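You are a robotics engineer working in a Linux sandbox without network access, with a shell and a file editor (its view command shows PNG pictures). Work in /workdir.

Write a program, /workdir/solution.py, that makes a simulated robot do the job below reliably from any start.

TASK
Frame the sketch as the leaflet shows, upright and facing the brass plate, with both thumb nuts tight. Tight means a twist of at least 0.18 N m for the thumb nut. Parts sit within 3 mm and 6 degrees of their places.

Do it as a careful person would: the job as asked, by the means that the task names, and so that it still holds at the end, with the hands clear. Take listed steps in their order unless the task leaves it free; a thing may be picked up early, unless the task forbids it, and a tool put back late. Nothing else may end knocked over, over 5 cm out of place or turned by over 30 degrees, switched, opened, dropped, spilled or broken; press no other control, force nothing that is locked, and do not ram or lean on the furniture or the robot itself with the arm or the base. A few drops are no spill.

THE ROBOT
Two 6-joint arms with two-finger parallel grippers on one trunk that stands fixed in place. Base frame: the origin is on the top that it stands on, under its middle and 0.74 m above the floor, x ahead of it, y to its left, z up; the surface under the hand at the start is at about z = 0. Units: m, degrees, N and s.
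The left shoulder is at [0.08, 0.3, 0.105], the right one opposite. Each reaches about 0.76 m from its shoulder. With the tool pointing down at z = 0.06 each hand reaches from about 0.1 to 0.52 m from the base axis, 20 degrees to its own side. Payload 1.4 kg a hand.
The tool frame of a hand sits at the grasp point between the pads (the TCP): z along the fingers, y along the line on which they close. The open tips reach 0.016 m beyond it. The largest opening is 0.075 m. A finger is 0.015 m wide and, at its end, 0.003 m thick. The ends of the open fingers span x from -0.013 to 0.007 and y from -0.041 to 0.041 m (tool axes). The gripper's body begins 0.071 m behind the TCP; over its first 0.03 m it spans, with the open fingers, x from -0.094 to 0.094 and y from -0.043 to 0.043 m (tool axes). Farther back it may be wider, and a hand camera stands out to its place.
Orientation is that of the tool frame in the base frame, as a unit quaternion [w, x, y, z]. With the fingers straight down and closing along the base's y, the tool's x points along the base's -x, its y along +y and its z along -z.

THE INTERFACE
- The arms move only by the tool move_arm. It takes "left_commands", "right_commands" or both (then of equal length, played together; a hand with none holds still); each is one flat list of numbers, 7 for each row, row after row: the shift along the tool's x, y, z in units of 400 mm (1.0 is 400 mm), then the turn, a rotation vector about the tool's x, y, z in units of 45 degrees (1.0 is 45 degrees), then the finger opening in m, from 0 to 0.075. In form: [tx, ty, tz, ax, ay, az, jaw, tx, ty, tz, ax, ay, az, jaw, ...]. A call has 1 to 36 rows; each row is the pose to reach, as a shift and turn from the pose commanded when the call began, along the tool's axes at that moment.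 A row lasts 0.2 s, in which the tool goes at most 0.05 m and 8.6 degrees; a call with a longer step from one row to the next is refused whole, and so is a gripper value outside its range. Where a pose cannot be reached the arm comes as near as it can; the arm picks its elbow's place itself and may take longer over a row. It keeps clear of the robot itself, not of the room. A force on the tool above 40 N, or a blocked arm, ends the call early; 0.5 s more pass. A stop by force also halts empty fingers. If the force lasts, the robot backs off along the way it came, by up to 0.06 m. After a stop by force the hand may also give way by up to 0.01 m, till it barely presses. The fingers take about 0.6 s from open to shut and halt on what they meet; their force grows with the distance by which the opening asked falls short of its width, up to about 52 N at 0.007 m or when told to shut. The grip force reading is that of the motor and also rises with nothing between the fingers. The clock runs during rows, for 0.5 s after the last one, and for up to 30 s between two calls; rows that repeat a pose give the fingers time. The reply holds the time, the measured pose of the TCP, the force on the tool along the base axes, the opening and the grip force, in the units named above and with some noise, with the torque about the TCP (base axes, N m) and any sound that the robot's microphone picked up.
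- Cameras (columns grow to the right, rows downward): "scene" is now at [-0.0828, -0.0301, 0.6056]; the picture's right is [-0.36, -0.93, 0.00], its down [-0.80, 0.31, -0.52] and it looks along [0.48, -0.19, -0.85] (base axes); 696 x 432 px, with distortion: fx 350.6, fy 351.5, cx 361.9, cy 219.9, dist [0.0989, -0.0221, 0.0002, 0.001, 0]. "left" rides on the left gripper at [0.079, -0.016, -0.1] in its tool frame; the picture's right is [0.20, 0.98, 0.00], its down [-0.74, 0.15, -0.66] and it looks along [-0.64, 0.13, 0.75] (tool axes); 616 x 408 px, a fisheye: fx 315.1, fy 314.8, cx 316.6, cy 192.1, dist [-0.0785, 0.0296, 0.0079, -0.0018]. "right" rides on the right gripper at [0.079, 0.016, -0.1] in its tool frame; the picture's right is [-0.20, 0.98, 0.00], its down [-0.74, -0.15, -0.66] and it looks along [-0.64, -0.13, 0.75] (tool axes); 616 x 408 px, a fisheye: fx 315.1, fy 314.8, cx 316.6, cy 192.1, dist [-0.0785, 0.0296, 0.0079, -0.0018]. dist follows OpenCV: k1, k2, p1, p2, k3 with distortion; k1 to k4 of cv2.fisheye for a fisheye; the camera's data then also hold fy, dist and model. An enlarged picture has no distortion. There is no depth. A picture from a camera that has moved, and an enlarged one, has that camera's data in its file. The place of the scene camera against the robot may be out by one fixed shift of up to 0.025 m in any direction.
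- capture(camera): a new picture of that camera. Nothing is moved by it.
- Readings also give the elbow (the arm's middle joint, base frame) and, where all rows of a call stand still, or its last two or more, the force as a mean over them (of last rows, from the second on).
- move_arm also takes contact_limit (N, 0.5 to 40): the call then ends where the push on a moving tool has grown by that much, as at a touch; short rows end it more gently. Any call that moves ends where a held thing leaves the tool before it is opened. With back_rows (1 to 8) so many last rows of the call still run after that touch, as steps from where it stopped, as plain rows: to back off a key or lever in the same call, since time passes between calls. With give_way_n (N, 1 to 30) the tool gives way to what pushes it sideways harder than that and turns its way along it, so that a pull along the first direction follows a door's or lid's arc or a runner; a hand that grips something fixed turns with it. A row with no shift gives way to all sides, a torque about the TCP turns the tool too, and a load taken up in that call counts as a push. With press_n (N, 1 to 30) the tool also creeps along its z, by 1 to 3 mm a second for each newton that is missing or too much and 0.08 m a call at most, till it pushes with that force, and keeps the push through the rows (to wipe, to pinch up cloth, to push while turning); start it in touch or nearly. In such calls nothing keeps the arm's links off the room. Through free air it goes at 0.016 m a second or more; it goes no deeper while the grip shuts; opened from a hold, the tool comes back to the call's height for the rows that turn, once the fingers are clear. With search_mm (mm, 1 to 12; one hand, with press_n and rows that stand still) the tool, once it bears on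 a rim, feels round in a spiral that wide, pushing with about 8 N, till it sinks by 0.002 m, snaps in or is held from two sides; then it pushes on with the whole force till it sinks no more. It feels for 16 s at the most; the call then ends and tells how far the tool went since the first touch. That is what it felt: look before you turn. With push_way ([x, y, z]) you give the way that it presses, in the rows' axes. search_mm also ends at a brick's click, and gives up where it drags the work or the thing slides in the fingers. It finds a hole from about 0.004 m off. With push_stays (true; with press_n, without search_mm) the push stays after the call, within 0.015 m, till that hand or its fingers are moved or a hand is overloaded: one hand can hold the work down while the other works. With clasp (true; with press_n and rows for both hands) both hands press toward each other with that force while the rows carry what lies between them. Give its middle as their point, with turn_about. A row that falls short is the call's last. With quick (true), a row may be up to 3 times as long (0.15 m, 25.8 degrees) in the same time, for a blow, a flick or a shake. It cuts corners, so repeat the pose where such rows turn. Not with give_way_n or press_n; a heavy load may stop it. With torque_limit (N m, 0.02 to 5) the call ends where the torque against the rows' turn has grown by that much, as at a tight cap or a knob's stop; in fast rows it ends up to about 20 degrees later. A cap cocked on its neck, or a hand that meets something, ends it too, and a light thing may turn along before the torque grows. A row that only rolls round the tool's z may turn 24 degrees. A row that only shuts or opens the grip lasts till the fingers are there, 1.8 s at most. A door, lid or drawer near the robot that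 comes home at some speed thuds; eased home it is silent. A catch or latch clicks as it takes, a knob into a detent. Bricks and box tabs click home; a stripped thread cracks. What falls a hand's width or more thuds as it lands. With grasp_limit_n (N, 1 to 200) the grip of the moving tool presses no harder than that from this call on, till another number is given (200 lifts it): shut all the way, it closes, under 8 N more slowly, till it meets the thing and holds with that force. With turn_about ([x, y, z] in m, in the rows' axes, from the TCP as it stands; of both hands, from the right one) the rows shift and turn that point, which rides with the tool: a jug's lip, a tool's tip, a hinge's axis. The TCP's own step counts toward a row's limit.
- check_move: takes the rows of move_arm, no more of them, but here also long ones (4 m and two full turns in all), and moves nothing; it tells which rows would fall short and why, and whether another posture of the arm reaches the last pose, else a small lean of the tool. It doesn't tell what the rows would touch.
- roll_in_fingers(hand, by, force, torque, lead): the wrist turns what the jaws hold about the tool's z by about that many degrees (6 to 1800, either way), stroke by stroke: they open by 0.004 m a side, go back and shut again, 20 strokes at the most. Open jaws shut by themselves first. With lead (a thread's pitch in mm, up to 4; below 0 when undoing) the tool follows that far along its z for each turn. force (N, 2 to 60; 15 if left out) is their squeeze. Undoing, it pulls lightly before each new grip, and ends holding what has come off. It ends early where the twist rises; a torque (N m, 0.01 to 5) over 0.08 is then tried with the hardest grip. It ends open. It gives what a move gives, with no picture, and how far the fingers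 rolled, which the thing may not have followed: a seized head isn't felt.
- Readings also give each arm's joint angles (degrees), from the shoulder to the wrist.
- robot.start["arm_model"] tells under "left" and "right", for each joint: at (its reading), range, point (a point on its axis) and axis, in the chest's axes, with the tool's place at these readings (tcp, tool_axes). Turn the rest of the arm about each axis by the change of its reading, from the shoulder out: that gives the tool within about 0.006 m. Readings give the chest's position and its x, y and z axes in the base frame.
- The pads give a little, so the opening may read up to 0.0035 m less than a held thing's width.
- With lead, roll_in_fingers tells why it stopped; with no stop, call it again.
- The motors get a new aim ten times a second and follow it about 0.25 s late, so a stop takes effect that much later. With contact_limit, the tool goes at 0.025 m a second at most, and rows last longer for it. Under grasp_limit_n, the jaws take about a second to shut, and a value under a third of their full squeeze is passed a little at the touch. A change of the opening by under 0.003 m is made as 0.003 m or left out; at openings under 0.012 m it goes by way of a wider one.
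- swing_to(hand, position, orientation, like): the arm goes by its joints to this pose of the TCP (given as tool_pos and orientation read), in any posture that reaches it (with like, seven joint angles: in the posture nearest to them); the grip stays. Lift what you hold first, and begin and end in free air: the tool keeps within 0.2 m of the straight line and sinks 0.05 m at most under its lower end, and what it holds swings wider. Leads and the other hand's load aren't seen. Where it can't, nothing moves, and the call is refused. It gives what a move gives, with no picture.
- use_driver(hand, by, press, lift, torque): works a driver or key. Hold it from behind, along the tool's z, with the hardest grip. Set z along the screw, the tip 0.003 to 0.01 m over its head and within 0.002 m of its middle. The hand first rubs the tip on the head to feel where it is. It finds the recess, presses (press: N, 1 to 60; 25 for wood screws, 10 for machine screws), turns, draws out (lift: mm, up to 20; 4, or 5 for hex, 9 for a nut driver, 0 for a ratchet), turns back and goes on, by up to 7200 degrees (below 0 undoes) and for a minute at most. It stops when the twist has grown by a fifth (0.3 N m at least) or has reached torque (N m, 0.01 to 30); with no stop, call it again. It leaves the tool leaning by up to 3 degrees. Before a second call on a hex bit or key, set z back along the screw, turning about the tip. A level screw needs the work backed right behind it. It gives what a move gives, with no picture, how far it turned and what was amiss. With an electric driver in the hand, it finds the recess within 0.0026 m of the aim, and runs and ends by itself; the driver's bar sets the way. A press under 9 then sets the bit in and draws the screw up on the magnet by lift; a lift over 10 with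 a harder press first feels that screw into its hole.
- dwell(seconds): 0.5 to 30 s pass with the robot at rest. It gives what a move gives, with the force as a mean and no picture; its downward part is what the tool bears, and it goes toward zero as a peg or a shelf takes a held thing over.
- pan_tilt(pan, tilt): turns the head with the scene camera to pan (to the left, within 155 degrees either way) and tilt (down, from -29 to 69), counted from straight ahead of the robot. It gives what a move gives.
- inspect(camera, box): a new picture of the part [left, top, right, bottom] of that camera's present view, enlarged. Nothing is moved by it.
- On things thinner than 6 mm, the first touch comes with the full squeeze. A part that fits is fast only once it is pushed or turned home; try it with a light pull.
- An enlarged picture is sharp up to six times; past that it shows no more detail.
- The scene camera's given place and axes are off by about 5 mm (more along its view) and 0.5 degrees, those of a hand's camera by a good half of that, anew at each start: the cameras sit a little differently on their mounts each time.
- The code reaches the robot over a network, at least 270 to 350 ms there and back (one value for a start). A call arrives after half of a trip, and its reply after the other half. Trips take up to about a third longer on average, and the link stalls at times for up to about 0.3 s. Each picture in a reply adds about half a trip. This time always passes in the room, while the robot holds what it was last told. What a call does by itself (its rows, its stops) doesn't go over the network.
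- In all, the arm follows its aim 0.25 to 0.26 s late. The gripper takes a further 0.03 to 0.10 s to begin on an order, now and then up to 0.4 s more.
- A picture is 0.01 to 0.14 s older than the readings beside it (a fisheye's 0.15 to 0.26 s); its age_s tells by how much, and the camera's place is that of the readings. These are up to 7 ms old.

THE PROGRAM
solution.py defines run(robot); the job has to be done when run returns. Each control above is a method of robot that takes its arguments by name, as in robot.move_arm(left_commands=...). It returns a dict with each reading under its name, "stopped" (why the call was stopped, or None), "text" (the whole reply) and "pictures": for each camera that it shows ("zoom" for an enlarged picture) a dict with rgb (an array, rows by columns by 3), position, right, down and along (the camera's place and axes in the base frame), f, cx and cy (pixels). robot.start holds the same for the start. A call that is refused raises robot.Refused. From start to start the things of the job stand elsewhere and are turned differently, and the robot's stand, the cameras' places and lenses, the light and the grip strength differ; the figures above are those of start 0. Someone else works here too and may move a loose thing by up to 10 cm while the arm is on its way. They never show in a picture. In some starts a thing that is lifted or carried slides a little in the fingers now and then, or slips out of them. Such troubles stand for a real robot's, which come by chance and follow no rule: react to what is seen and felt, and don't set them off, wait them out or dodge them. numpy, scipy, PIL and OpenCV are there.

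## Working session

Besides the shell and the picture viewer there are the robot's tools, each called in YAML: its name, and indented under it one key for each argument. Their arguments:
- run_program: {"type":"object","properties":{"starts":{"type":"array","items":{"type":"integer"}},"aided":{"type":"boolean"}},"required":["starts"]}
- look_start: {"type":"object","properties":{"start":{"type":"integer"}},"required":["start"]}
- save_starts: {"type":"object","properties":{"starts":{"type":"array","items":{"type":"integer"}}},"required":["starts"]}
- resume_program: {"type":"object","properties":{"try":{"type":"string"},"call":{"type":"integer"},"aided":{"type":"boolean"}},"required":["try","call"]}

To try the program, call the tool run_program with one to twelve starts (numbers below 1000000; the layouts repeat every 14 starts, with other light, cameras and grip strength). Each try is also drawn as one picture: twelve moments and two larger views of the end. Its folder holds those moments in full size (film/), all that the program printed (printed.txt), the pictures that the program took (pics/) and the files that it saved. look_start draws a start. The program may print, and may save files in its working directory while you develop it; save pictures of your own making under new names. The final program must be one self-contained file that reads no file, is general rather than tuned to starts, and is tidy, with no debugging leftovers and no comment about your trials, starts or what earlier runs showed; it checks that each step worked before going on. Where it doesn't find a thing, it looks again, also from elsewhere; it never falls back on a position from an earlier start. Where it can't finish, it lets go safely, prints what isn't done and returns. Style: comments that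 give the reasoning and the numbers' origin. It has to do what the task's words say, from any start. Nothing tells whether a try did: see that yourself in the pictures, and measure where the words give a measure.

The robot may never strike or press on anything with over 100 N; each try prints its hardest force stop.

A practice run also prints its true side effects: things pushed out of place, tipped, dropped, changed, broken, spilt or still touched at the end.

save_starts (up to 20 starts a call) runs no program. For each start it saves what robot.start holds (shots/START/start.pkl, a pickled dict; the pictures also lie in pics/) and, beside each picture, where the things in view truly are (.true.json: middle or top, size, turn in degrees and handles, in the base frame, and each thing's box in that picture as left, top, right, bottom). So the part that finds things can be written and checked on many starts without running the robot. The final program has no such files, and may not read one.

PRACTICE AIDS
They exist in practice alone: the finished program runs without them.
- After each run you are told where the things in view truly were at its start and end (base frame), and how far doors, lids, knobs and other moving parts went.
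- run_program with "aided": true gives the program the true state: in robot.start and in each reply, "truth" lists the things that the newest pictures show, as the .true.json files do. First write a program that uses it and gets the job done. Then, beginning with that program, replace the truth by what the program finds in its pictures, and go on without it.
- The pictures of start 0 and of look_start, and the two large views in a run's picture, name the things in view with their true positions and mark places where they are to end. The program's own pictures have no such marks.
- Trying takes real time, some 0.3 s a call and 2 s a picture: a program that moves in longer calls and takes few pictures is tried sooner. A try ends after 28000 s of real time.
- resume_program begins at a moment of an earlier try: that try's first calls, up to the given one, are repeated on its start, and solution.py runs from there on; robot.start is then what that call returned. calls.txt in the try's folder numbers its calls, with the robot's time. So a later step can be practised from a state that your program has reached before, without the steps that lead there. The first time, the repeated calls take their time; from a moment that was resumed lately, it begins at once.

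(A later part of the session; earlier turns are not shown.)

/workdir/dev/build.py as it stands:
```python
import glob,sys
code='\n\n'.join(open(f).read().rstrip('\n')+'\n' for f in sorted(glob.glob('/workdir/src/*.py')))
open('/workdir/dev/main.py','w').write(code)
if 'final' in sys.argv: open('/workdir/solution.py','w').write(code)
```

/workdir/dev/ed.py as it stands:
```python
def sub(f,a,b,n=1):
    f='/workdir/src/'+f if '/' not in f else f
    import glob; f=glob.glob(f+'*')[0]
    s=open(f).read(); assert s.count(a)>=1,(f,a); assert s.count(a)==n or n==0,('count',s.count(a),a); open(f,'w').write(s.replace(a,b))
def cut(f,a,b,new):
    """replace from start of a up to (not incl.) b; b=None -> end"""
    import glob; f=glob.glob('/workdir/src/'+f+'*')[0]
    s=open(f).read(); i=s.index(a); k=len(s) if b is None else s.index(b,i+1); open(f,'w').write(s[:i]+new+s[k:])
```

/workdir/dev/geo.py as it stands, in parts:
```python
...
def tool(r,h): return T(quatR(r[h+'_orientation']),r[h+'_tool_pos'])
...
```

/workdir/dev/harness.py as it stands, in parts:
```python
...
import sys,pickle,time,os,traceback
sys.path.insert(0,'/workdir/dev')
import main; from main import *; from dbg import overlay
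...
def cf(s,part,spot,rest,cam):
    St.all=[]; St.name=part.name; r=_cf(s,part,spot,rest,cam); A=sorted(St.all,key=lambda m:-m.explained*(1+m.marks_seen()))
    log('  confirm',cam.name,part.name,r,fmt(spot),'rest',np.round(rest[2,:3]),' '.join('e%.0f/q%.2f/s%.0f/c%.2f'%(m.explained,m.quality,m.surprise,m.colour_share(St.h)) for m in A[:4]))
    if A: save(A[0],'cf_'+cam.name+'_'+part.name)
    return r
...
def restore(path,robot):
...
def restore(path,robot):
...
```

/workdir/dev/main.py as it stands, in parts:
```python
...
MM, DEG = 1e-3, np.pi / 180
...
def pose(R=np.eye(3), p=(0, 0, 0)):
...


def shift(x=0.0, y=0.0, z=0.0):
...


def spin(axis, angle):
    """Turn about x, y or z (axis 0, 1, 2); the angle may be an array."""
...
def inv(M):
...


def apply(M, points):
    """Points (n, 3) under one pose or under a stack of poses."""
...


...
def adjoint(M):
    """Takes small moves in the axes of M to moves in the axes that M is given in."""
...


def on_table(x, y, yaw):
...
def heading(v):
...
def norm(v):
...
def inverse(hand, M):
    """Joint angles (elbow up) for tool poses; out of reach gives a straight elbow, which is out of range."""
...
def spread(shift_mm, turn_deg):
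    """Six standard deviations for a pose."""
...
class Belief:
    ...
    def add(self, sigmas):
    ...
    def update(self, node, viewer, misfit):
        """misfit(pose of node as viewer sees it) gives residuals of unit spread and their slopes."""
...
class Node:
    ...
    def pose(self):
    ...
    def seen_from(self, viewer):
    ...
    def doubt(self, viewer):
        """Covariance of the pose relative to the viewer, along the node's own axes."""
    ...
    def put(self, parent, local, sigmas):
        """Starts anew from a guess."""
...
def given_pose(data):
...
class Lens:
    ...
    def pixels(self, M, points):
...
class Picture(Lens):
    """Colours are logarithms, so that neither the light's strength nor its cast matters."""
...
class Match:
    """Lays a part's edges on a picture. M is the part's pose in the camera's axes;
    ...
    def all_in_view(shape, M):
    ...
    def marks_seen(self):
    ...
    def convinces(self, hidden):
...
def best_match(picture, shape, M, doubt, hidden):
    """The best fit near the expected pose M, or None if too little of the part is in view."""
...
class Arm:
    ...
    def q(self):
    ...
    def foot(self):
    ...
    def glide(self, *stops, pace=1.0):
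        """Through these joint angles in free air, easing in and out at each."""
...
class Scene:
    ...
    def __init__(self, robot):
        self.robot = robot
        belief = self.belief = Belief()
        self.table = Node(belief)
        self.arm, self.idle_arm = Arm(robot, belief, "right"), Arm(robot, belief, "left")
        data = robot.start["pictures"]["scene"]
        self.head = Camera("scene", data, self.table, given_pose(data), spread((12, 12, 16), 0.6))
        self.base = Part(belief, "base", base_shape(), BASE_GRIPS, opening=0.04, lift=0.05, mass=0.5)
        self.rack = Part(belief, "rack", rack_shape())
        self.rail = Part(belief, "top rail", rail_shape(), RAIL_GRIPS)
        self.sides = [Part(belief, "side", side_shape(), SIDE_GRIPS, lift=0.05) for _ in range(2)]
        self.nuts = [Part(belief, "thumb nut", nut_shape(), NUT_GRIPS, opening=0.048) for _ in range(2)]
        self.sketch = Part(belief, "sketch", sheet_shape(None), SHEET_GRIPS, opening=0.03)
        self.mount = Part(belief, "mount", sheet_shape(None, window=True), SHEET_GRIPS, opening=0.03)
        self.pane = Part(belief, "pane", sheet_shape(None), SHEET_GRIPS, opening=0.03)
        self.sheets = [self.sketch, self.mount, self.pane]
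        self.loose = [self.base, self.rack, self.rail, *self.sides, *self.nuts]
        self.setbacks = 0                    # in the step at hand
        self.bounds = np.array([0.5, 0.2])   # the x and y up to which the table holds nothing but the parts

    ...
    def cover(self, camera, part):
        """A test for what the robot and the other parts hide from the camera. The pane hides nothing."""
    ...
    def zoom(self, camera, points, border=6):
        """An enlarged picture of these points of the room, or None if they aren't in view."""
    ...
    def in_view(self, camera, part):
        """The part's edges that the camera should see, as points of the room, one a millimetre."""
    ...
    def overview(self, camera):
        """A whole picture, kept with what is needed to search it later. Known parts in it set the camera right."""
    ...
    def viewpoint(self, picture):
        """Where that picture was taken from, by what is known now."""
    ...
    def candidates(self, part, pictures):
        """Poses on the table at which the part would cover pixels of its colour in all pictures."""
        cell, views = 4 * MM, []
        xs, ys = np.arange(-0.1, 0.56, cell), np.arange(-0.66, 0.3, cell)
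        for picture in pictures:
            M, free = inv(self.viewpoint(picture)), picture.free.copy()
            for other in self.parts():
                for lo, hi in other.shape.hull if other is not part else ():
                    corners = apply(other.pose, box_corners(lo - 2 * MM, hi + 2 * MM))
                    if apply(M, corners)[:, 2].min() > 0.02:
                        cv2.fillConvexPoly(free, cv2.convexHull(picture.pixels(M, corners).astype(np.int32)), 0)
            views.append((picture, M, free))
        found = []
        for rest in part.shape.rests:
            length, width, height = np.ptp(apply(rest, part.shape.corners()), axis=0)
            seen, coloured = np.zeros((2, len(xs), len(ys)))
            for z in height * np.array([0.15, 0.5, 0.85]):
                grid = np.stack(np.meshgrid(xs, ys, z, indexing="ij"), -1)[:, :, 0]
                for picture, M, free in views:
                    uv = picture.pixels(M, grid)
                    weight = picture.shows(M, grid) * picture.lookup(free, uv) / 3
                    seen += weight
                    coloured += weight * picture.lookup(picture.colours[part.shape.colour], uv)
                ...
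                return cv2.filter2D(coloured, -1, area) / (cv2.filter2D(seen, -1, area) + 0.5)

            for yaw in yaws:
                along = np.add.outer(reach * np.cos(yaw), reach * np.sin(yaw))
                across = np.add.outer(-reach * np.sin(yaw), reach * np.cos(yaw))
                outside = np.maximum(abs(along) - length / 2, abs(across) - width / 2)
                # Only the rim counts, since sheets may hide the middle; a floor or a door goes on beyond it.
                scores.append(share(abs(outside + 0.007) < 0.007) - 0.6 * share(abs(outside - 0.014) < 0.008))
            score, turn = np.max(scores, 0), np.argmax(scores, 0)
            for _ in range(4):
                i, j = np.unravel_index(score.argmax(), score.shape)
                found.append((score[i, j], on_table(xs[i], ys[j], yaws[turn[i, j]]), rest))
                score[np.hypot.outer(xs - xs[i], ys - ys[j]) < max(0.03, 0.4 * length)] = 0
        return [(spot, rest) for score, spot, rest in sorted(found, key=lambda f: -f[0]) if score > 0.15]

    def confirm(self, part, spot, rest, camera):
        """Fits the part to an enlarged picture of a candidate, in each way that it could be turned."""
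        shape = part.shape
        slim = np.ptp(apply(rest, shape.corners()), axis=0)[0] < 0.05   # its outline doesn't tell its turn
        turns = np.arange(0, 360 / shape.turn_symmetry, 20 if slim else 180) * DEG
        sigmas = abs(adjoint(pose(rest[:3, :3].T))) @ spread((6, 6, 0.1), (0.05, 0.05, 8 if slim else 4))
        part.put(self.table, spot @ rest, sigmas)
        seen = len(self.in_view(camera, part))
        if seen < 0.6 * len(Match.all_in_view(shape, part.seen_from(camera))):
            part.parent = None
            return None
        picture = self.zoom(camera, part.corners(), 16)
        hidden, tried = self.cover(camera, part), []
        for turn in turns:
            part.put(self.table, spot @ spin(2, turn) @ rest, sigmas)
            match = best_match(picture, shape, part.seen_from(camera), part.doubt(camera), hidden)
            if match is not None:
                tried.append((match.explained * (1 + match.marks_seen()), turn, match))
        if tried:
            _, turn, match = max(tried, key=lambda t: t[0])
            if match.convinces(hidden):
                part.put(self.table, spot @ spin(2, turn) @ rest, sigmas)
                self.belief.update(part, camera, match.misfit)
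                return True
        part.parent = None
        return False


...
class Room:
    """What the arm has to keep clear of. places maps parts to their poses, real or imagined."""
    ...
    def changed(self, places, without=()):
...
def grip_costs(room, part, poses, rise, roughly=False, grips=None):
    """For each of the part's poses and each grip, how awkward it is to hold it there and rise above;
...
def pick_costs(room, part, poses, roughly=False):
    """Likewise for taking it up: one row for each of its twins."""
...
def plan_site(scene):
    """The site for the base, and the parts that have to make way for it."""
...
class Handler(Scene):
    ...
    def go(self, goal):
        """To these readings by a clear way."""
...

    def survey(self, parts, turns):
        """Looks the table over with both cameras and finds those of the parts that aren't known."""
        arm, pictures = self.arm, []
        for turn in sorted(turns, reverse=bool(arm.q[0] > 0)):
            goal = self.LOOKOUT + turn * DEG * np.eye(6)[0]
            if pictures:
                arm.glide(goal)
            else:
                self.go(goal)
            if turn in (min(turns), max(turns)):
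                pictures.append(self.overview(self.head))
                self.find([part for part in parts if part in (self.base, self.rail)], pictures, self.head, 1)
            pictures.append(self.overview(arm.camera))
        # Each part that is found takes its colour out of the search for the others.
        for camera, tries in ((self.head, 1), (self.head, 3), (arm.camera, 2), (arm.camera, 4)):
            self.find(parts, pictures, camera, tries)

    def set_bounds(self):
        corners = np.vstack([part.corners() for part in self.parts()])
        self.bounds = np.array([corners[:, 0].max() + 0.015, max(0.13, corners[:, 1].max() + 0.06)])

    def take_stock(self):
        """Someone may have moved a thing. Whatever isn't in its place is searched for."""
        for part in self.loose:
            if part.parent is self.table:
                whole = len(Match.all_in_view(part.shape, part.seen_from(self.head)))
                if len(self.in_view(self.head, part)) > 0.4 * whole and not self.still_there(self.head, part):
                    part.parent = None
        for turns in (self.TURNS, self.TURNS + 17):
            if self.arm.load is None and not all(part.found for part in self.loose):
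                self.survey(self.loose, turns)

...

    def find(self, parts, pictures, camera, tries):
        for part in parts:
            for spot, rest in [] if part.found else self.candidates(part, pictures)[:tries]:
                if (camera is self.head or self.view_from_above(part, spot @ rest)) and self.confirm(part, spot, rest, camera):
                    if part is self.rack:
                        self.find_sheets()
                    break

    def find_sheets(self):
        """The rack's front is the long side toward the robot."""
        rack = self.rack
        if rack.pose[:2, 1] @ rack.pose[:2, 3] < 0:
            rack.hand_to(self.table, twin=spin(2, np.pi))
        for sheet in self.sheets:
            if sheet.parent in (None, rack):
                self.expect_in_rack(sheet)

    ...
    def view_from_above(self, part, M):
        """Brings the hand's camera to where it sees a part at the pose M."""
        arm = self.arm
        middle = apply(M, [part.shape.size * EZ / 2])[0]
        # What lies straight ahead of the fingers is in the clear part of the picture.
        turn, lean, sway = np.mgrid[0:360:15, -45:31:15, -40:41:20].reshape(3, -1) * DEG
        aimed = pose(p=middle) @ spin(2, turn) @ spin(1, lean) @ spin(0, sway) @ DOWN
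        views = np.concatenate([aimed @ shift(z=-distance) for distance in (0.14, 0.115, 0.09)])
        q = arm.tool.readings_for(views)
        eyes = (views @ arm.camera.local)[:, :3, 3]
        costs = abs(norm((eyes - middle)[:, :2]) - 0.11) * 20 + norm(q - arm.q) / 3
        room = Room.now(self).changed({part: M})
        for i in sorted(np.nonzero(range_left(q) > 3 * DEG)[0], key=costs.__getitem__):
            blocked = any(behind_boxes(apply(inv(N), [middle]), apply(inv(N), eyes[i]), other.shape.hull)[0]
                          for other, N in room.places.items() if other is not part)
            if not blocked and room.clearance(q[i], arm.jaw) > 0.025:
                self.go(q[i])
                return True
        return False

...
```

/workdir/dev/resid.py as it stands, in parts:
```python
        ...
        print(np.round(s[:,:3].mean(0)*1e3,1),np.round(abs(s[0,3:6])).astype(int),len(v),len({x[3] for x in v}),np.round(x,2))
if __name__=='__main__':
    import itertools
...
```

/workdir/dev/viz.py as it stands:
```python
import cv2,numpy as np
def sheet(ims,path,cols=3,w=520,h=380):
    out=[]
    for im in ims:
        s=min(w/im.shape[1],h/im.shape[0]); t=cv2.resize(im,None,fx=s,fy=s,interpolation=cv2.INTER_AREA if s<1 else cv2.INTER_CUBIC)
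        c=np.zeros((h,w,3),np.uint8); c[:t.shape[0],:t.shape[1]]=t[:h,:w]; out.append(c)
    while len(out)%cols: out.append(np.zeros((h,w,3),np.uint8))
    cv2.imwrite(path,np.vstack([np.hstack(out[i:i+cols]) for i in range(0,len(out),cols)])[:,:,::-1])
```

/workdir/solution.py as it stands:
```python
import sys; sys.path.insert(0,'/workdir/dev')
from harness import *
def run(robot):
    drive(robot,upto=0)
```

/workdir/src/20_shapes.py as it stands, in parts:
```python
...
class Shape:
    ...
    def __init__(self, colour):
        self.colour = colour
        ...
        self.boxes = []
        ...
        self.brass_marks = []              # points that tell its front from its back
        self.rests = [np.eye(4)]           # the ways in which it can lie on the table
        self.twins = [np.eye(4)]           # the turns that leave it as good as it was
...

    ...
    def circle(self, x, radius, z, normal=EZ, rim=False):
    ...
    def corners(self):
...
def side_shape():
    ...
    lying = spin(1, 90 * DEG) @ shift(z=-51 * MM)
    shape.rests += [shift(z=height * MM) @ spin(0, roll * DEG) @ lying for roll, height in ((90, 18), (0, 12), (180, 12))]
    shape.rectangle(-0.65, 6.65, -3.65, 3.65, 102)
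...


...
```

```bash
cd /workdir && cat > dev/cand.py <<'E'
import sys,glob,json,pickle; sys.path.insert(0,'/workdir/dev')
from harness import *
main.log=lambda *a:None
RUNS={k:(f'028_start{k}' if k in(0,4,5,8) else f'029_start{k}') for k in range(14)}
def load(run):
    class R: start=None; Refused=Exception
    return restore(glob.glob(f'/workdir/runs/{run}/ck_*survey.pkl')[0],R)
def overviews(j,run):
    files=[f for f in sorted(glob.glob(f'/workdir/runs/{run}/pics/*.png')) if 'zoom' not in f and '/00' not in f[-16:-8].replace('/005','').replace('/006','').replace('/007','').replace('/008','').replace('/009','').replace('/004','')]
    rows=[]
    for f in files:
        d=json.load(open(f[:-4]+'.json')); d['rgb']=cv2.imread(f)[:,:,::-1].copy(); rows.append((f,d))
    rows=rows[:7]; pics=[]; q0=j.arm.tool.q
    for i,(f,d) in enumerate(rows):
        r=d if 'right' in f else rows[i+1][1]
        j.arm.tool.q=inverse('right',given_pose(r)@inv(j.arm.camera.local))
        cam=j.arm.camera if 'right' in f else j.head
        j.snap=lambda c:Picture(d,c); j.measure=lambda *a:None
        pics.append(j.overview(cam))
    j.arm.tool.q=q0
    return pics
TRUE={0:[(163,-452),(151,-144)],1:[(225,-462),(159,-190)],2:[(201,-331),(370,-305)],3:[(429,-372),(234,-317)],4:[(420,-217),(5,-401)],5:[(217,-112),(330,-490)],6:[(219,-386),(282,-356)],7:[(241,-263),(420,-328)],8:[(423,-243),(364,-300)],9:[(227,-316),(405,-376)],10:[(129,-394),(179,-459)],11:[(249,-407),(171,-445)],12:[(221,-51),(108,-141)],13:[(329,-316),(389,-367)]}
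if __name__=='__main__':
  for k in map(int,sys.argv[1:]):
    j=load(RUNS[k]); pics=overviews(j,RUNS[k])
    for p in j.sides: p.parent=None
    c=j.candidates(j.sides[0],pics)
    print(k,' '.join('%s%s%.2f(%d,%d)'%('*' if norm(np.array(TRUE[k])-s[:2,3]/MM).min()<45 else '', 'S' if r[2,2]>.5 else 'L',sc,*(s[:2,3]/MM)) for sc,s,r in c[:9]))
E
python - <<'E'
import sys; sys.path.insert(0,'/workdir/dev')
from ed import *
sub('60',"return [(spot, rest) for score, spot, rest in sorted(found, key=lambda f: -f[0]) if score > 0.15]","return [f for f in sorted(found, key=lambda f: -f[0]) if f[0] > 0.15]")
E
python dev/build.py; (python dev/cand.py 0 1 2 3 4 5 6 > /tmp/o1 2>&1 & python dev/cand.py 7 8 9 10 11 12 13 >/tmp/o2 2>&1; wait); cat /tmp/o1 /tmp/o2
```

```text
0 *L0.80(148,-143) *S0.72(164,-451) *L0.72(148,-143) *L0.72(148,-143) *L0.56(184,-123) *L0.51(184,-119) *L0.51(184,-119) *L0.49(140,-459) *L0.47(112,-163)
1 *S0.74(172,-183) *S0.70(240,-455) *L0.44(224,-475) *L0.43(200,-195) *L0.42(224,-483) *L0.42(224,-483) S0.41(-3,-660) L0.41(204,-195) L0.41(204,-195)
2 *S0.74(188,-323) *S0.74(356,-295) L0.63(500,-187) L0.63(500,-187) L0.61(496,-187) *L0.56(380,-311) *L0.54(384,-315) *L0.54(384,-315) S0.46(4,-660)
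3 *S0.72(236,-299) *L0.68(456,-375) *S0.68(432,-355) L0.56(556,-399) *L0.53(456,-375) *L0.53(456,-375) *S0.51(456,-375) *L0.45(228,-279) *L0.44(236,-323)
4 *S0.68(420,-211) *S0.65(-3,-383) *L0.65(448,-215) L0.61(384,236) L0.61(384,236) L0.60(380,232) *L0.58(448,-219) *L0.58(448,-219) *L0.54(8,-415)
5 *S0.75(200,-115) *S0.68(308,-495) L0.57(532,-287) L0.56(556,-295) L0.56(556,-295) *L0.55(336,-523) *L0.55(336,-523) *L0.53(328,-523) *L0.48(228,-123)
6 *S0.72(272,-335) *S0.70(208,-371) L0.61(304,296) L0.54(308,296) L0.54(308,296) L0.54(468,-339) L0.50(156,296) L0.49(476,-343) L0.49(476,-343)
7 *S0.76(248,-271) *S0.69(428,-335) L0.64(460,-355) L0.64(460,-355) *L0.63(452,-355) *S0.48(452,-355) *L0.46(260,-287) *L0.44(248,-247) *L0.43(272,-291)
8 *S0.76(364,-287) *S0.67(424,-231) *L0.60(388,-303) *L0.58(444,-235) L0.57(524,-303) *L0.54(456,-243) *L0.54(456,-243) *L0.53(392,-303) *L0.53(392,-303)
9 *S0.73(216,-311) *L0.70(424,-391) *L0.70(424,-391) *S0.70(396,-371) *L0.68(424,-391) L0.65(368,244) L0.65(368,244) L0.59(360,236) L0.58(556,-399)
10 *S0.74(184,-447) L0.63(376,296) L0.63(380,296) L0.63(380,296) L0.56(520,-403) *L0.53(168,-463) L0.51(528,-407) L0.51(528,-407) *L0.49(120,-351)
11 *S0.75(256,-407) L0.65(556,-459) L0.65(556,-459) *S0.64(176,-443) L0.61(392,232) L0.61(392,232) L0.59(384,228) L0.54(556,-455) *L0.46(264,-439)
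12 *S0.77(116,-135) *S0.75(228,-43) L0.65(332,296) L0.65(332,296) L0.64(328,296) L0.58(504,-235) L0.58(504,-235) L0.57(500,-231) L0.51(176,292)
13 *S0.71(320,-327) *S0.68(384,-383) *L0.64(408,-403) *L0.60(412,-403) *L0.60(412,-403) L0.54(492,-375) *L0.52(352,-355) *L0.52(352,-355) *L0.51(348,-351)
```

```bash
cd /workdir && python - <<'E'
import sys; sys.path.insert(0,'/workdir/dev')
from cand import *
from viz import sheet
j=load(RUNS[10]); pics=overviews(j,RUNS[10]); ims=[]
for p in pics:
    im=p.data['rgb'].copy(); im[p.free<.5]//=2; im[p.free<.5,2]+=60
    M=inv(j.viewpoint(p)); 
    for z in(0,.1): cv2.circle(im,p.pixels(M,np.array([[.133,-.388,z]]))[0].astype(int).tolist(),4,(255,0,0),1)
    ims.append(im)
sheet(ims,'/tmp/a.png',3,616,408)
E
```

```text
(no output)
```

View /tmp/a.png

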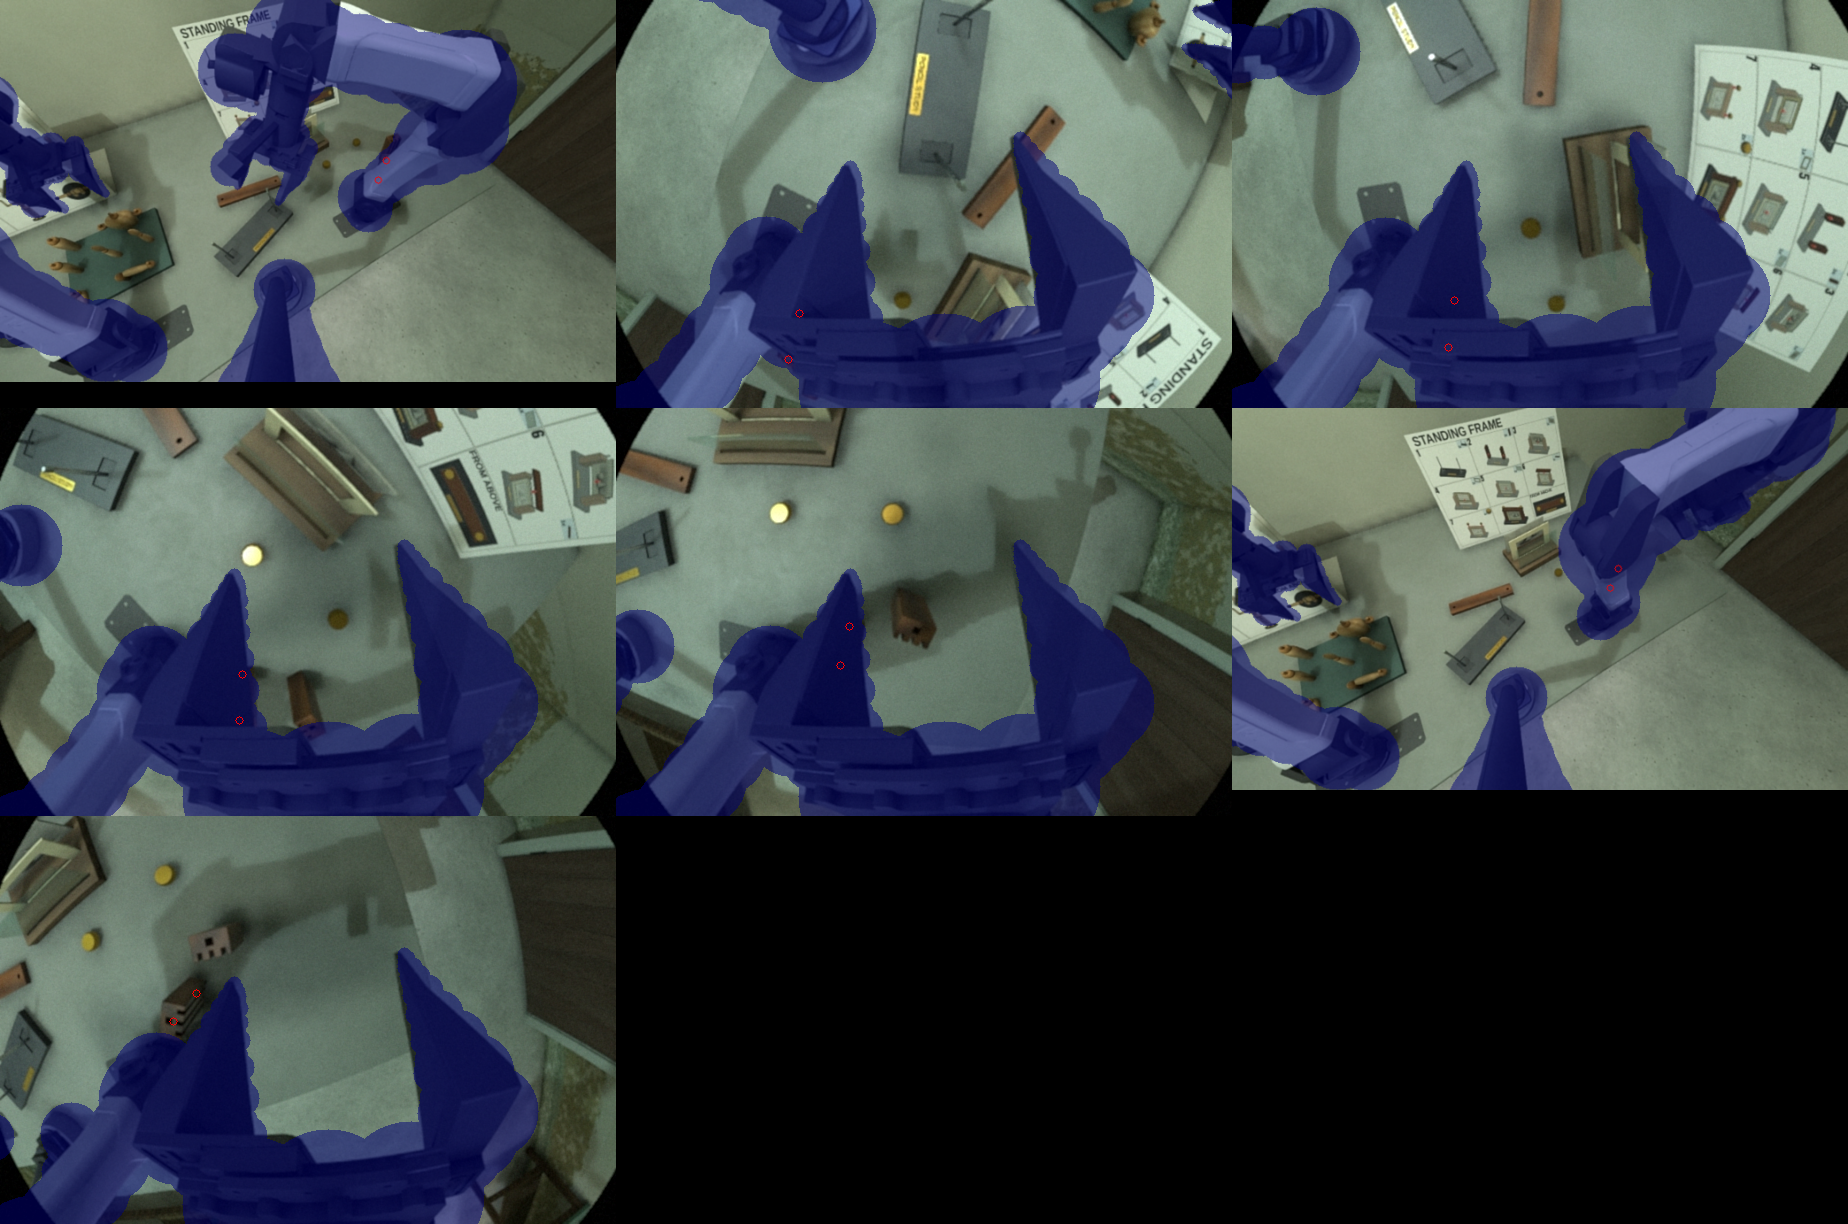

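```bash
cd /workdir && grep -h "confirm" runs/029_*/log.txt runs/028_*/log.txt | grep -v None | sed -E 's/.*confirm (scene|right) ([a-z ]*) (True|False).*rest \[[^]]*\] e([-0-9]*)\/q([0-9.]*)\/s([0-9]*)\/c([0-9.]*).*/\2 \1 \3 \5 \7/' | sort | awk '{k=$0; sub(/ [0-9.]+ [0-9.]+$/,"",k); a[k]=a[k]" "$(NF-1)"/"$NF} END{for(k in a) print k":"a[k]}' | sort
```

```text
base right True: 0.88/0.78
base scene True: 0.67/0.94 0.69/0.72 0.79/1.00 0.83/0.85 0.86/0.72 0.87/0.88 0.87/0.96 0.89/0.67 0.90/0.65 0.90/0.95 0.91/0.93 0.91/0.95 0.95/0.94
rack right True: 0.69/0.56
rack scene False: 0.20/0.33 0.36/0.43 0.36/0.43
rack scene True: 0.72/0.31 0.73/0.24 0.73/0.47 0.74/0.36 0.75/0.29 0.76/0.30 0.76/0.38 0.76/0.39 0.76/0.57 0.80/0.27 0.80/0.29 0.80/0.31 0.80/0.44
side right False: 0.36/0.92
side right True: 0.55/0.75 0.79/0.90 0.83/0.95 0.85/0.72 0.85/0.96 0.91/0.99 0.92/0.98
side scene False: 0.22/0.78 0.22/0.78 0.26/0.52 0.26/0.76 0.26/0.84 0.30/0.77 0.40/0.83 0.42/0.99
side scene True: 0.50/0.74 0.51/0.75 0.55/1.00 0.86/1.00 0.87/1.00 0.87/1.00 0.88/1.00 0.89/0.88 0.89/1.00 0.89/1.00 0.89/1.00 0.89/1.00 0.90/0.99 0.90/1.00 0.91/1.00 0.91/1.00 0.92/1.00 0.93/1.00 0.94/1.00 0.95/1.00 0.95/1.00
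thumb nut right True: 0.63/0.84 0.67/0.69 0.67/1.00 0.75/1.00 0.76/1.00 0.77/1.00 0.80/1.00 0.83/1.00 0.83/1.00
thumb nut scene False: 0.41/0.35 0.45/0.72
thumb nut scene True: 0.79/0.95 0.79/1.00 0.79/1.00 0.80/1.00 0.80/1.00 0.80/1.00 0.81/1.00 0.81/1.00 0.82/1.00 0.83/1.00 0.83/1.00 0.83/1.00 0.83/1.00 0.84/1.00 0.84/1.00 0.84/1.00 0.85/1.00 0.92/1.00 0.93/1.00
top rail scene True: 0.71/1.00 0.84/0.85 0.84/1.00 0.87/0.98 0.89/0.92 0.91/1.00 0.91/1.00 0.93/1.00 0.94/1.00 0.94/1.00 0.94/1.00 0.95/1.00 0.96/1.00 0.96/1.00
```

```bash
cd /workdir && python - <<'E'
import sys; sys.path.insert(0,'/workdir/dev')
from ed import *
sub('20',"self.rests = [np.eye(4)]           # the ways in which it can lie on the table","self.rests = [[np.eye(4)]]         # the ways in which it can lie on the table, grouped by outline")
sub('20',"shape.rests += [shift(z=height * MM) @ spin(0, roll * DEG) @ lying for roll, height in ((90, 18), (0, 12), (180, 12))]","shape.rests.append([shift(z=z * MM) @ spin(0, roll * DEG) @ lying for roll, z in ((90, 18), (0, 12), (180, 12))])")
sub('60',"xs, ys = np.arange(-0.1, 0.56, cell), np.arange(-0.66, 0.3, cell)","xs, ys = np.arange(-0.1, 0.56, cell), np.arange(-0.66, 0.3, cell)\n        # The leaflet's drawings and the other work on the table have the parts' colours too.\n        unlikely = np.add.outer(3 * np.maximum(xs - 0.44, 0), 2 * np.maximum(ys - 0.15, 0) + 3 * np.maximum(-0.56 - ys, 0))")
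sub('60',"""        for rest in part.shape.rests:
            length, width, height = np.ptp(apply(rest, part.shape.corners()), axis=0)""","""        for toppled, rests in enumerate(part.shape.rests):
            length, width, height = np.ptp(apply(rests[0], part.shape.corners()), axis=0)""")
sub('60',"score, turn = np.max(scores, 0), np.argmax(scores, 0)","score, turn = np.max(scores, 0) - unlikely - 0.1 * toppled, np.argmax(scores, 0)")
sub('60',"yaws[turn[i, j]]), rest))","yaws[turn[i, j]]), rests))")
cut('60',"    def confirm(self",None,'''    def confirm(self, part, spot, rests, camera):
        """Fits the part to an enlarged picture of a candidate, in each way that it could lie there."""
        shape = part.shape
        slim = np.ptp(apply(rests[0], shape.corners()), axis=0)[0] < 0.05   # its outline doesn't tell its turn

        def suppose(turn, rest):
            sigmas = abs(adjoint(pose(rest[:3, :3].T))) @ spread((6, 6, 0.1), (0.05, 0.05, 8 if slim else 4))
            part.put(self.table, spot @ spin(2, turn * DEG) @ rest, sigmas)

        suppose(0, rests[0])
        if len(self.in_view(camera, part)) > 0.6 * len(Match.all_in_view(shape, part.seen_from(camera))):
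            picture, hidden, tried = self.zoom(camera, part.corners(), 16), self.cover(camera, part), []
            for way in itertools.product(np.arange(0, 360 / shape.turn_symmetry, 20 if slim else 180), rests):
                suppose(*way)
                tried.append((best_match(picture, shape, part.seen_from(camera), part.doubt(camera), hidden), way))
            match, way = max(tried, key=lambda t: t[0].explained * (1 + t[0].marks_seen()) if t[0] else -np.inf)
            if match and match.quality > 0.6 and match.convinces(hidden):
                suppose(*way)
                self.belief.update(part, camera, match.misfit)
                return True
        part.parent = None
        return False
''')
cut('80',"    def survey(self","    def set_bounds",'''    def survey(self, turns):
        """Looks the table over with both cameras and finds the parts that aren't known."""
        arm, pictures = self.arm, []
        arm.jaw = 4 * MM   # shut fingers hide the least
        for turn in sorted(turns, reverse=bool(arm.q[0] > 0)):
            goal = self.LOOKOUT + turn * DEG * np.eye(6)[0]
            if pictures:
                arm.glide(goal)
            else:
                self.go(goal)
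            if turn in (min(turns), max(turns)):
                pictures.append(self.overview(self.head))
                self.find([self.base, self.rail], pictures, [self.head], 1)
            pictures.append(self.overview(arm.camera))
        # Each part that is found takes its colour out of the search for the others.
        self.find(self.loose, pictures, [self.head], 1)
        self.find(self.loose, pictures, [self.head, arm.camera], 4)

''')
sub('80',"self.survey(self.loose, turns)","self.survey(turns)")
cut('80',"    def find(self","    def find_sheets",'''    def find(self, parts, pictures, cameras, tries):
        for part in parts:
            for _, spot, rests in [] if part.found else self.candidates(part, pictures)[:tries]:
                if any((camera is self.head or self.view_from_above(part, spot @ rests[0]))
                       and self.confirm(part, spot, rests, camera) for camera in cameras):
                    if part is self.rack:
                        self.find_sheets()
                    break

''')
sub('80',"""for distance in (0.14, 0.115, 0.09)])
""","""for distance in (0.165, 0.14, 0.115, 0.09)])
        views = views[views[:, 2, 3] > 0.135]   # above a side that hasn't been found yet
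""")
sub('60',"self.bounds = np.array([0.5, 0.2])","self.bounds = np.array([0.44, 0.17])")
sub('/workdir/dev/harness.py',"'rest',np.round(rest[2,:3])","'rests',len(rest)")
sub('/workdir/dev/cand.py',"r[2,2]>.5","len(r)==1")
E
python dev/build.py; (python dev/cand.py 0 1 2 3 4 5 6 > /tmp/o1 2>&1 & python dev/cand.py 7 8 9 10 11 12 13 >/tmp/o2 2>&1; wait); cat /tmp/o1 /tmp/o2
```

```text
0 *S0.72(164,-451) *L0.70(148,-143) *L0.46(184,-123) *S0.43(124,-155) *S0.41(168,-127) *L0.39(140,-459) *L0.37(112,-163) *S0.27(136,-127)
1 *S0.74(172,-183) *S0.70(240,-455) *L0.34(224,-475) *L0.33(200,-195) *S0.31(184,-211) *L0.28(164,-175) *S0.26(152,-159) *L0.25(252,-443)
2 *S0.74(188,-323) *S0.74(356,-295) *L0.46(380,-311) *S0.35(176,-295) L0.34(496,-187) *L0.34(372,-267) S0.34(456,-71) *L0.32(184,-339)
3 *S0.72(236,-299) *S0.68(432,-355) *L0.55(448,-371) *S0.46(456,-375) *S0.41(408,-335) *L0.35(228,-279) *L0.34(236,-323) L0.25(484,-395)
4 *S0.68(420,-211) *S0.65(-3,-383) *L0.53(444,-215) *S0.49(8,-411) *L0.44(8,-415) *S0.44(452,-219) L0.33(380,232) *L0.29(-3,-375)
5 *S0.75(200,-115) *S0.68(308,-495) *L0.43(328,-523) *L0.38(228,-123) *L0.33(196,-95) *S0.32(328,-519) *S0.28(188,-87) *L0.27(308,-487)
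6 *S0.72(272,-335) *S0.70(208,-371) L0.36(464,-339) *L0.35(240,-351) *L0.31(204,-379) *S0.30(284,-363) *L0.30(284,-363) S0.24(440,-327)
7 *S0.76(248,-271) *S0.69(428,-335) *L0.50(452,-355) *S0.45(448,-359) *L0.36(260,-287) *L0.34(248,-247) *S0.28(248,-239) *L0.26(424,-323)
8 *S0.76(364,-287) *S0.67(424,-231) *L0.50(388,-303) *L0.47(440,-235) *S0.41(452,-243) *S0.37(388,-307) *L0.31(388,-255) *L0.30(352,-279)
9 *S0.73(216,-311) *S0.70(396,-371) *L0.58(424,-391) *S0.50(420,-391) *L0.42(412,-343) *S0.36(376,-347) *L0.34(216,-319) L0.33(360,232)
10 *S0.74(184,-447) *S0.49(140,-383) *L0.43(168,-463) *L0.39(120,-351) *S0.37(120,-359) *S0.32(164,-471) L0.24(376,292) *L0.23(168,-419)
11 *S0.75(256,-407) *S0.64(176,-443) *L0.36(264,-439) L0.34(384,224) *L0.31(156,-463) S0.31(344,200) *S0.30(152,-463) *L0.28(264,-395)
12 *S0.77(116,-135) *S0.75(228,-43) *L0.39(256,-47) *L0.38(224,-19) *L0.37(112,-127) *L0.33(144,-155) *S0.31(96,-111) *S0.29(260,-43)
13 *S0.71(320,-327) *S0.68(384,-383) *L0.54(408,-403) *S0.48(408,-403) *S0.43(364,-359) *L0.41(348,-351) L0.34(440,-431) *L0.30(328,-315)
```

```bash
cd /workdir && cat > dev/plan.py <<'E'
from cand import *
FIX={2:(201,-331,18),3:(429,-372,50),6:(219,-386,120),10:(129,-394,55),11:(171,-445,64)}
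TB={2:(167,-143),3:(219,-157),6:(202,-179),10:(159,-2),11:(384,-453)}
def job(k):
    j=load(RUNS[k])
    if k in FIX:
        d=j.base.pose[:2,3]-np.array(TB[k])*MM; x,y,a=FIX[k]
        j.sides[1].put(j.table,on_table(x*MM+d[0],y*MM+d[1],a*DEG),spread(1,1))
    j.set_bounds(); return j
def polar(j,M):
    v=M[:2,3]-j.arm.foot[:2]; az=heading(v); return 'r%.0f az%.0f turn%.0f'%(norm(v)/MM,az/DEG,((heading(M[:3,0])-az)/DEG)%360)
if __name__=='__main__':
  for k in map(int,sys.argv[1:]):
    j=job(k); t=time.time(); L=[]; main.log=lambda *a:L.append(a)
    site,moved=plan_site(j)
    print(k,'base',polar(j,j.base.pose),'->',site is not None and polar(j,site),[p.name for p in moved],L and L[-1][1:4],'pick %.1f'%pick_costs(Room.now(j),j.base,j.base.pose).min(),'%.0fs'%(time.time()-t),flush=True)
E
(python dev/plan.py 0 1 2 3 4 5 6 > /tmp/o1 2>&1 & python dev/plan.py 7 8 9 10 11 12 13 >/tmp/o2 2>&1; wait); cat /tmp/o1 /tmp/o2
```

```text
0 base r262 az40 turn232 -> r260 az42 turn228 ['side'] (np.float64(19.8), np.float64(27.0), np.float64(6.6)) pick 0.8 3s
1 base r265 az43 turn227 -> r265 az43 turn227 [] (np.float64(7.3), np.float64(12.7), np.float64(0.0)) pick 0.8 2s
2 base r192 az55 turn41 -> r245 az60 turn156 [] (np.float64(11.1), np.float64(29.3), np.float64(3.9)) pick 0.8 5s
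3 base r213 az42 turn243 -> False [] [] pick 0.8 3s
4 base r164 az31 turn238 -> False [] [] pick 0.8 2s
5 base r187 az6 turn171 -> r260 az72 turn156 ['top rail'] (np.float64(16.3), np.float64(24.8), np.float64(8.9)) pick 1.4 7s
6 base r193 az38 turn236 -> False [] [] pick 0.8 1s
7 base r192 az71 turn291 -> r305 az66 turn180 [] (np.float64(6.9), np.float64(12.7), np.float64(3.9)) pick 0.5 6s
8 base r210 az57 turn160 -> r275 az66 turn156 [] (np.float64(9.3), np.float64(13.8), np.float64(4.0)) pick 0.8 6s
9 base r182 az-75 turn282 -> False [] [] pick 0.8 2s
10 base r313 az71 turn222 -> False [] [] pick 0.8 2s
11 base r356 az-26 turn282 -> r290 az48 turn216 ['top rail'] (np.float64(11.2), np.float64(14.0), np.float64(8.5)) pick 0.8 6s
12 base r169 az34 turn237 -> r260 az54 turn216 ['side'] (np.float64(14.3), np.float64(20.3), np.float64(7.1)) pick 0.8 3s
13 base r233 az56 turn204 -> r260 az60 turn216 [] (np.float64(11.5), np.float64(16.4), np.float64(3.7)) pick 0.8 7s
```

```bash
cd /workdir && cat > dev/plan2.py <<'E'
from plan import *
def parts_of(j,room,site,roughly):
    o=[grip_costs(room,j.sides[0],site@s,SIDE_RISE,roughly).min(-1) for s in SIDE_SEATS.values()]
    if not roughly: room=room.changed({side: site@seat for side,seat in zip(j.sides,SIDE_SEATS.values())})
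    for sheet,seat in zip(j.sheets,SHEET_SEATS):
        o.append(grip_costs(room,sheet,site@seat,SHEET_RISE,roughly).min(-1))
        o.append((pick_costs(room,sheet,sheet.pose,roughly).min(0)+grip_costs(room,sheet,site@seat,SHEET_RISE,roughly)).min(-1)); room=room.changed({},without=[sheet])
    o.append(grip_costs(room,j.rail,site@RAIL_SEAT,RAIL_RISE,roughly).min(-1))
    for seat in NUT_SEATS.values():
        turns=(site@seat)[...,None,:,:]@spin(2,np.arange(0,360,30)*DEG)
        o.append(np.sort(grip_costs(room,j.nuts[0],turns,NUT_RISE,roughly,NUT_GRIPS[:1])[...,0])[...,4])
    return np.array(o)
def site_at(j,r,az,turn):
    M=spin(2,az*DEG)@shift(r*MM)@spin(2,turn*DEG); M[:2,3]+=j.arm.foot[:2]; return M
if __name__=='__main__':
    j=job(8); room=Room(j,{}); j.bounds=np.array([1,1.])
    print('side+,side-,sheet,rail,nut+,nut-')
    for turn in(90,105,120,135,150,165,180,210,240,270):
        print(turn,' | '.join('%d:'%r+','.join('%.0f'%v if np.isfinite(v) else '-' for v in parts_of(j,room,site_at(j,r,40,turn),True)[[0,1,4,8,9,10]]) for r in range(185,380,20)))
    for k in range(14):
        j=job(k); room=Room.now(j); print(k,polar(j,j.rack.pose),j.bounds,end=' ')
        for s in j.sheets:
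            c=pick_costs(room,s,s.pose)[0]; room=room.changed({},[s]); g=s.grips[c.argmin()]
            print('%.1f/%.1f(n%d)'%(c[:21].min(),c[21:].min(),np.isfinite(c).sum()),end=' ')
        print()
E
python dev/plan2.py
```

```text
side+,side-,sheet,rail,nut+,nut-
90 185:0,0,-,-,2,2 | 205:0,0,-,4,2,2 | 225:0,0,-,4,2,1 | 245:0,0,-,3,2,1 | 265:0,0,-,3,2,2 | 285:0,0,-,3,2,2 | 305:0,0,-,4,2,2 | 325:0,0,-,4,2,3 | 345:0,0,-,-,3,3 | 365:0,0,-,-,-,-
105 185:0,1,-,2,3,1 | 205:0,0,-,2,2,1 | 225:0,0,-,1,1,0 | 245:0,0,-,1,1,0 | 265:0,0,-,1,0,0 | 285:0,0,-,1,0,0 | 305:0,0,-,1,0,1 | 325:0,0,-,1,0,2 | 345:0,0,-,2,1,3 | 365:0,0,-,2,2,-
120 185:0,0,-,1,-,2 | 205:0,0,-,1,3,2 | 225:0,0,-,0,3,2 | 245:0,0,4,0,2,2 | 265:0,0,3,0,2,2 | 285:0,0,2,0,2,2 | 305:0,0,1,0,2,3 | 325:0,0,1,0,2,- | 345:0,1,1,0,2,- | 365:0,1,1,0,2,-
135 185:3,0,3,0,-,0 | 205:1,0,1,0,-,0 | 225:1,0,1,0,2,0 | 245:1,0,0,0,1,1 | 265:1,0,0,0,1,1 | 285:0,0,0,0,1,2 | 305:0,0,0,0,0,3 | 325:0,0,0,0,0,- | 345:0,0,0,0,1,- | 365:0,0,0,0,1,-
150 185:-,0,0,0,-,1 | 205:-,0,0,0,-,1 | 225:-,0,0,0,-,1 | 245:2,0,0,0,3,1 | 265:1,0,0,0,2,2 | 285:0,0,0,0,2,2 | 305:0,0,0,0,1,3 | 325:0,0,0,0,1,- | 345:0,0,0,0,1,- | 365:0,0,0,0,1,-
165 185:-,0,0,0,-,1 | 205:3,0,0,0,-,1 | 225:1,0,0,0,-,1 | 245:0,0,0,0,-,2 | 265:0,0,0,0,3,2 | 285:0,0,0,0,2,3 | 305:0,0,0,0,2,- | 325:0,0,0,0,2,- | 345:0,0,0,0,1,- | 365:0,0,0,0,1,-
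180 185:1,0,0,0,-,0 | 205:0,0,0,0,-,0 | 225:0,0,0,0,-,0 | 245:0,0,0,0,3,0 | 265:0,0,0,0,2,1 | 285:0,0,0,0,1,2 | 305:0,0,0,0,1,3 | 325:0,0,0,0,0,- | 345:0,0,0,0,0,- | 365:0,0,0,0,0,-
210 185:-,0,0,0,-,1 | 205:-,0,0,0,-,1 | 225:-,0,0,0,-,1 | 245:3,0,0,0,-,1 | 265:1,0,0,0,3,1 | 285:0,0,0,0,2,2 | 305:0,0,0,0,1,3 | 325:0,0,0,0,1,- | 345:0,0,0,0,1,- | 365:0,0,0,0,1,-
240 185:0,1,-,1,-,2 | 205:0,0,-,1,3,2 | 225:0,0,-,0,2,2 | 245:0,0,-,0,2,2 | 265:0,0,4,0,2,2 | 285:0,0,3,0,2,2 | 305:0,0,2,0,2,3 | 325:0,0,1,0,2,- | 345:0,0,1,0,2,- | 365:0,0,1,1,2,-
270 185:0,0,-,-,2,2 | 205:0,0,-,4,2,2 | 225:0,0,-,4,1,2 | 245:0,0,-,3,1,2 | 265:0,0,-,3,2,2 | 285:0,0,-,3,2,2 | 305:0,0,-,4,2,2 | 325:0,0,-,4,3,2 | 345:0,0,-,-,3,3 | 365:0,0,-,-,-,-
0 r404 az35 turn241 [0.45 0.19] inf/3.4(n1) inf/0.5(n21) inf/0.2(n24) 
1 r357 az30 turn241 [0.48 0.25] inf/0.2(n22) inf/0.2(n24) inf/0.2(n24) 
2 r386 az36 turn225 [0.44 0.27] inf/0.2(n23) inf/0.2(n24) inf/0.1(n24) 
3 r354 az22 turn271 [0.49 0.22] inf/inf(n0) inf/inf(n0) 3.6/inf(n1) 
4 r275 az-9 turn280 [0.46 0.13] 2.1/inf(n10) 1.4/inf(n11) 1.3/inf(n10) 
5 r339 az32 turn247 [0.44 0.13] inf/0.6(n19) inf/0.2(n24) inf/0.4(n7) 
6 r329 az33 turn235 [0.39 0.17] inf/0.5(n16) inf/0.2(n24) inf/0.2(n24) 
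7 r388 az32 turn219 [0.5  0.23] inf/0.1(n24) inf/0.1(n24) inf/0.1(n24) 
8 r374 az34 turn240 [0.45 0.25] inf/0.2(n12) inf/0.2(n21) inf/0.2(n22) 
9 r341 az9 turn267 [0.46 0.13] inf/inf(n0) inf/inf(n0) inf/3.5(n1) 
10 r317 az9 turn266 [0.45 0.18] inf/inf(n0) inf/3.8(n1) inf/3.0(n3) 
11 r333 az18 turn235 [0.48 0.13] inf/0.3(n24) inf/0.2(n24) inf/0.2(n24) 
12 r315 az29 turn239 [0.42 0.2 ] inf/1.2(n14) inf/0.3(n24) inf/0.3(n24) 
13 r329 az30 turn256 [0.43 0.23] inf/2.5(n5) inf/0.7(n16) inf/0.3(n14) 
```

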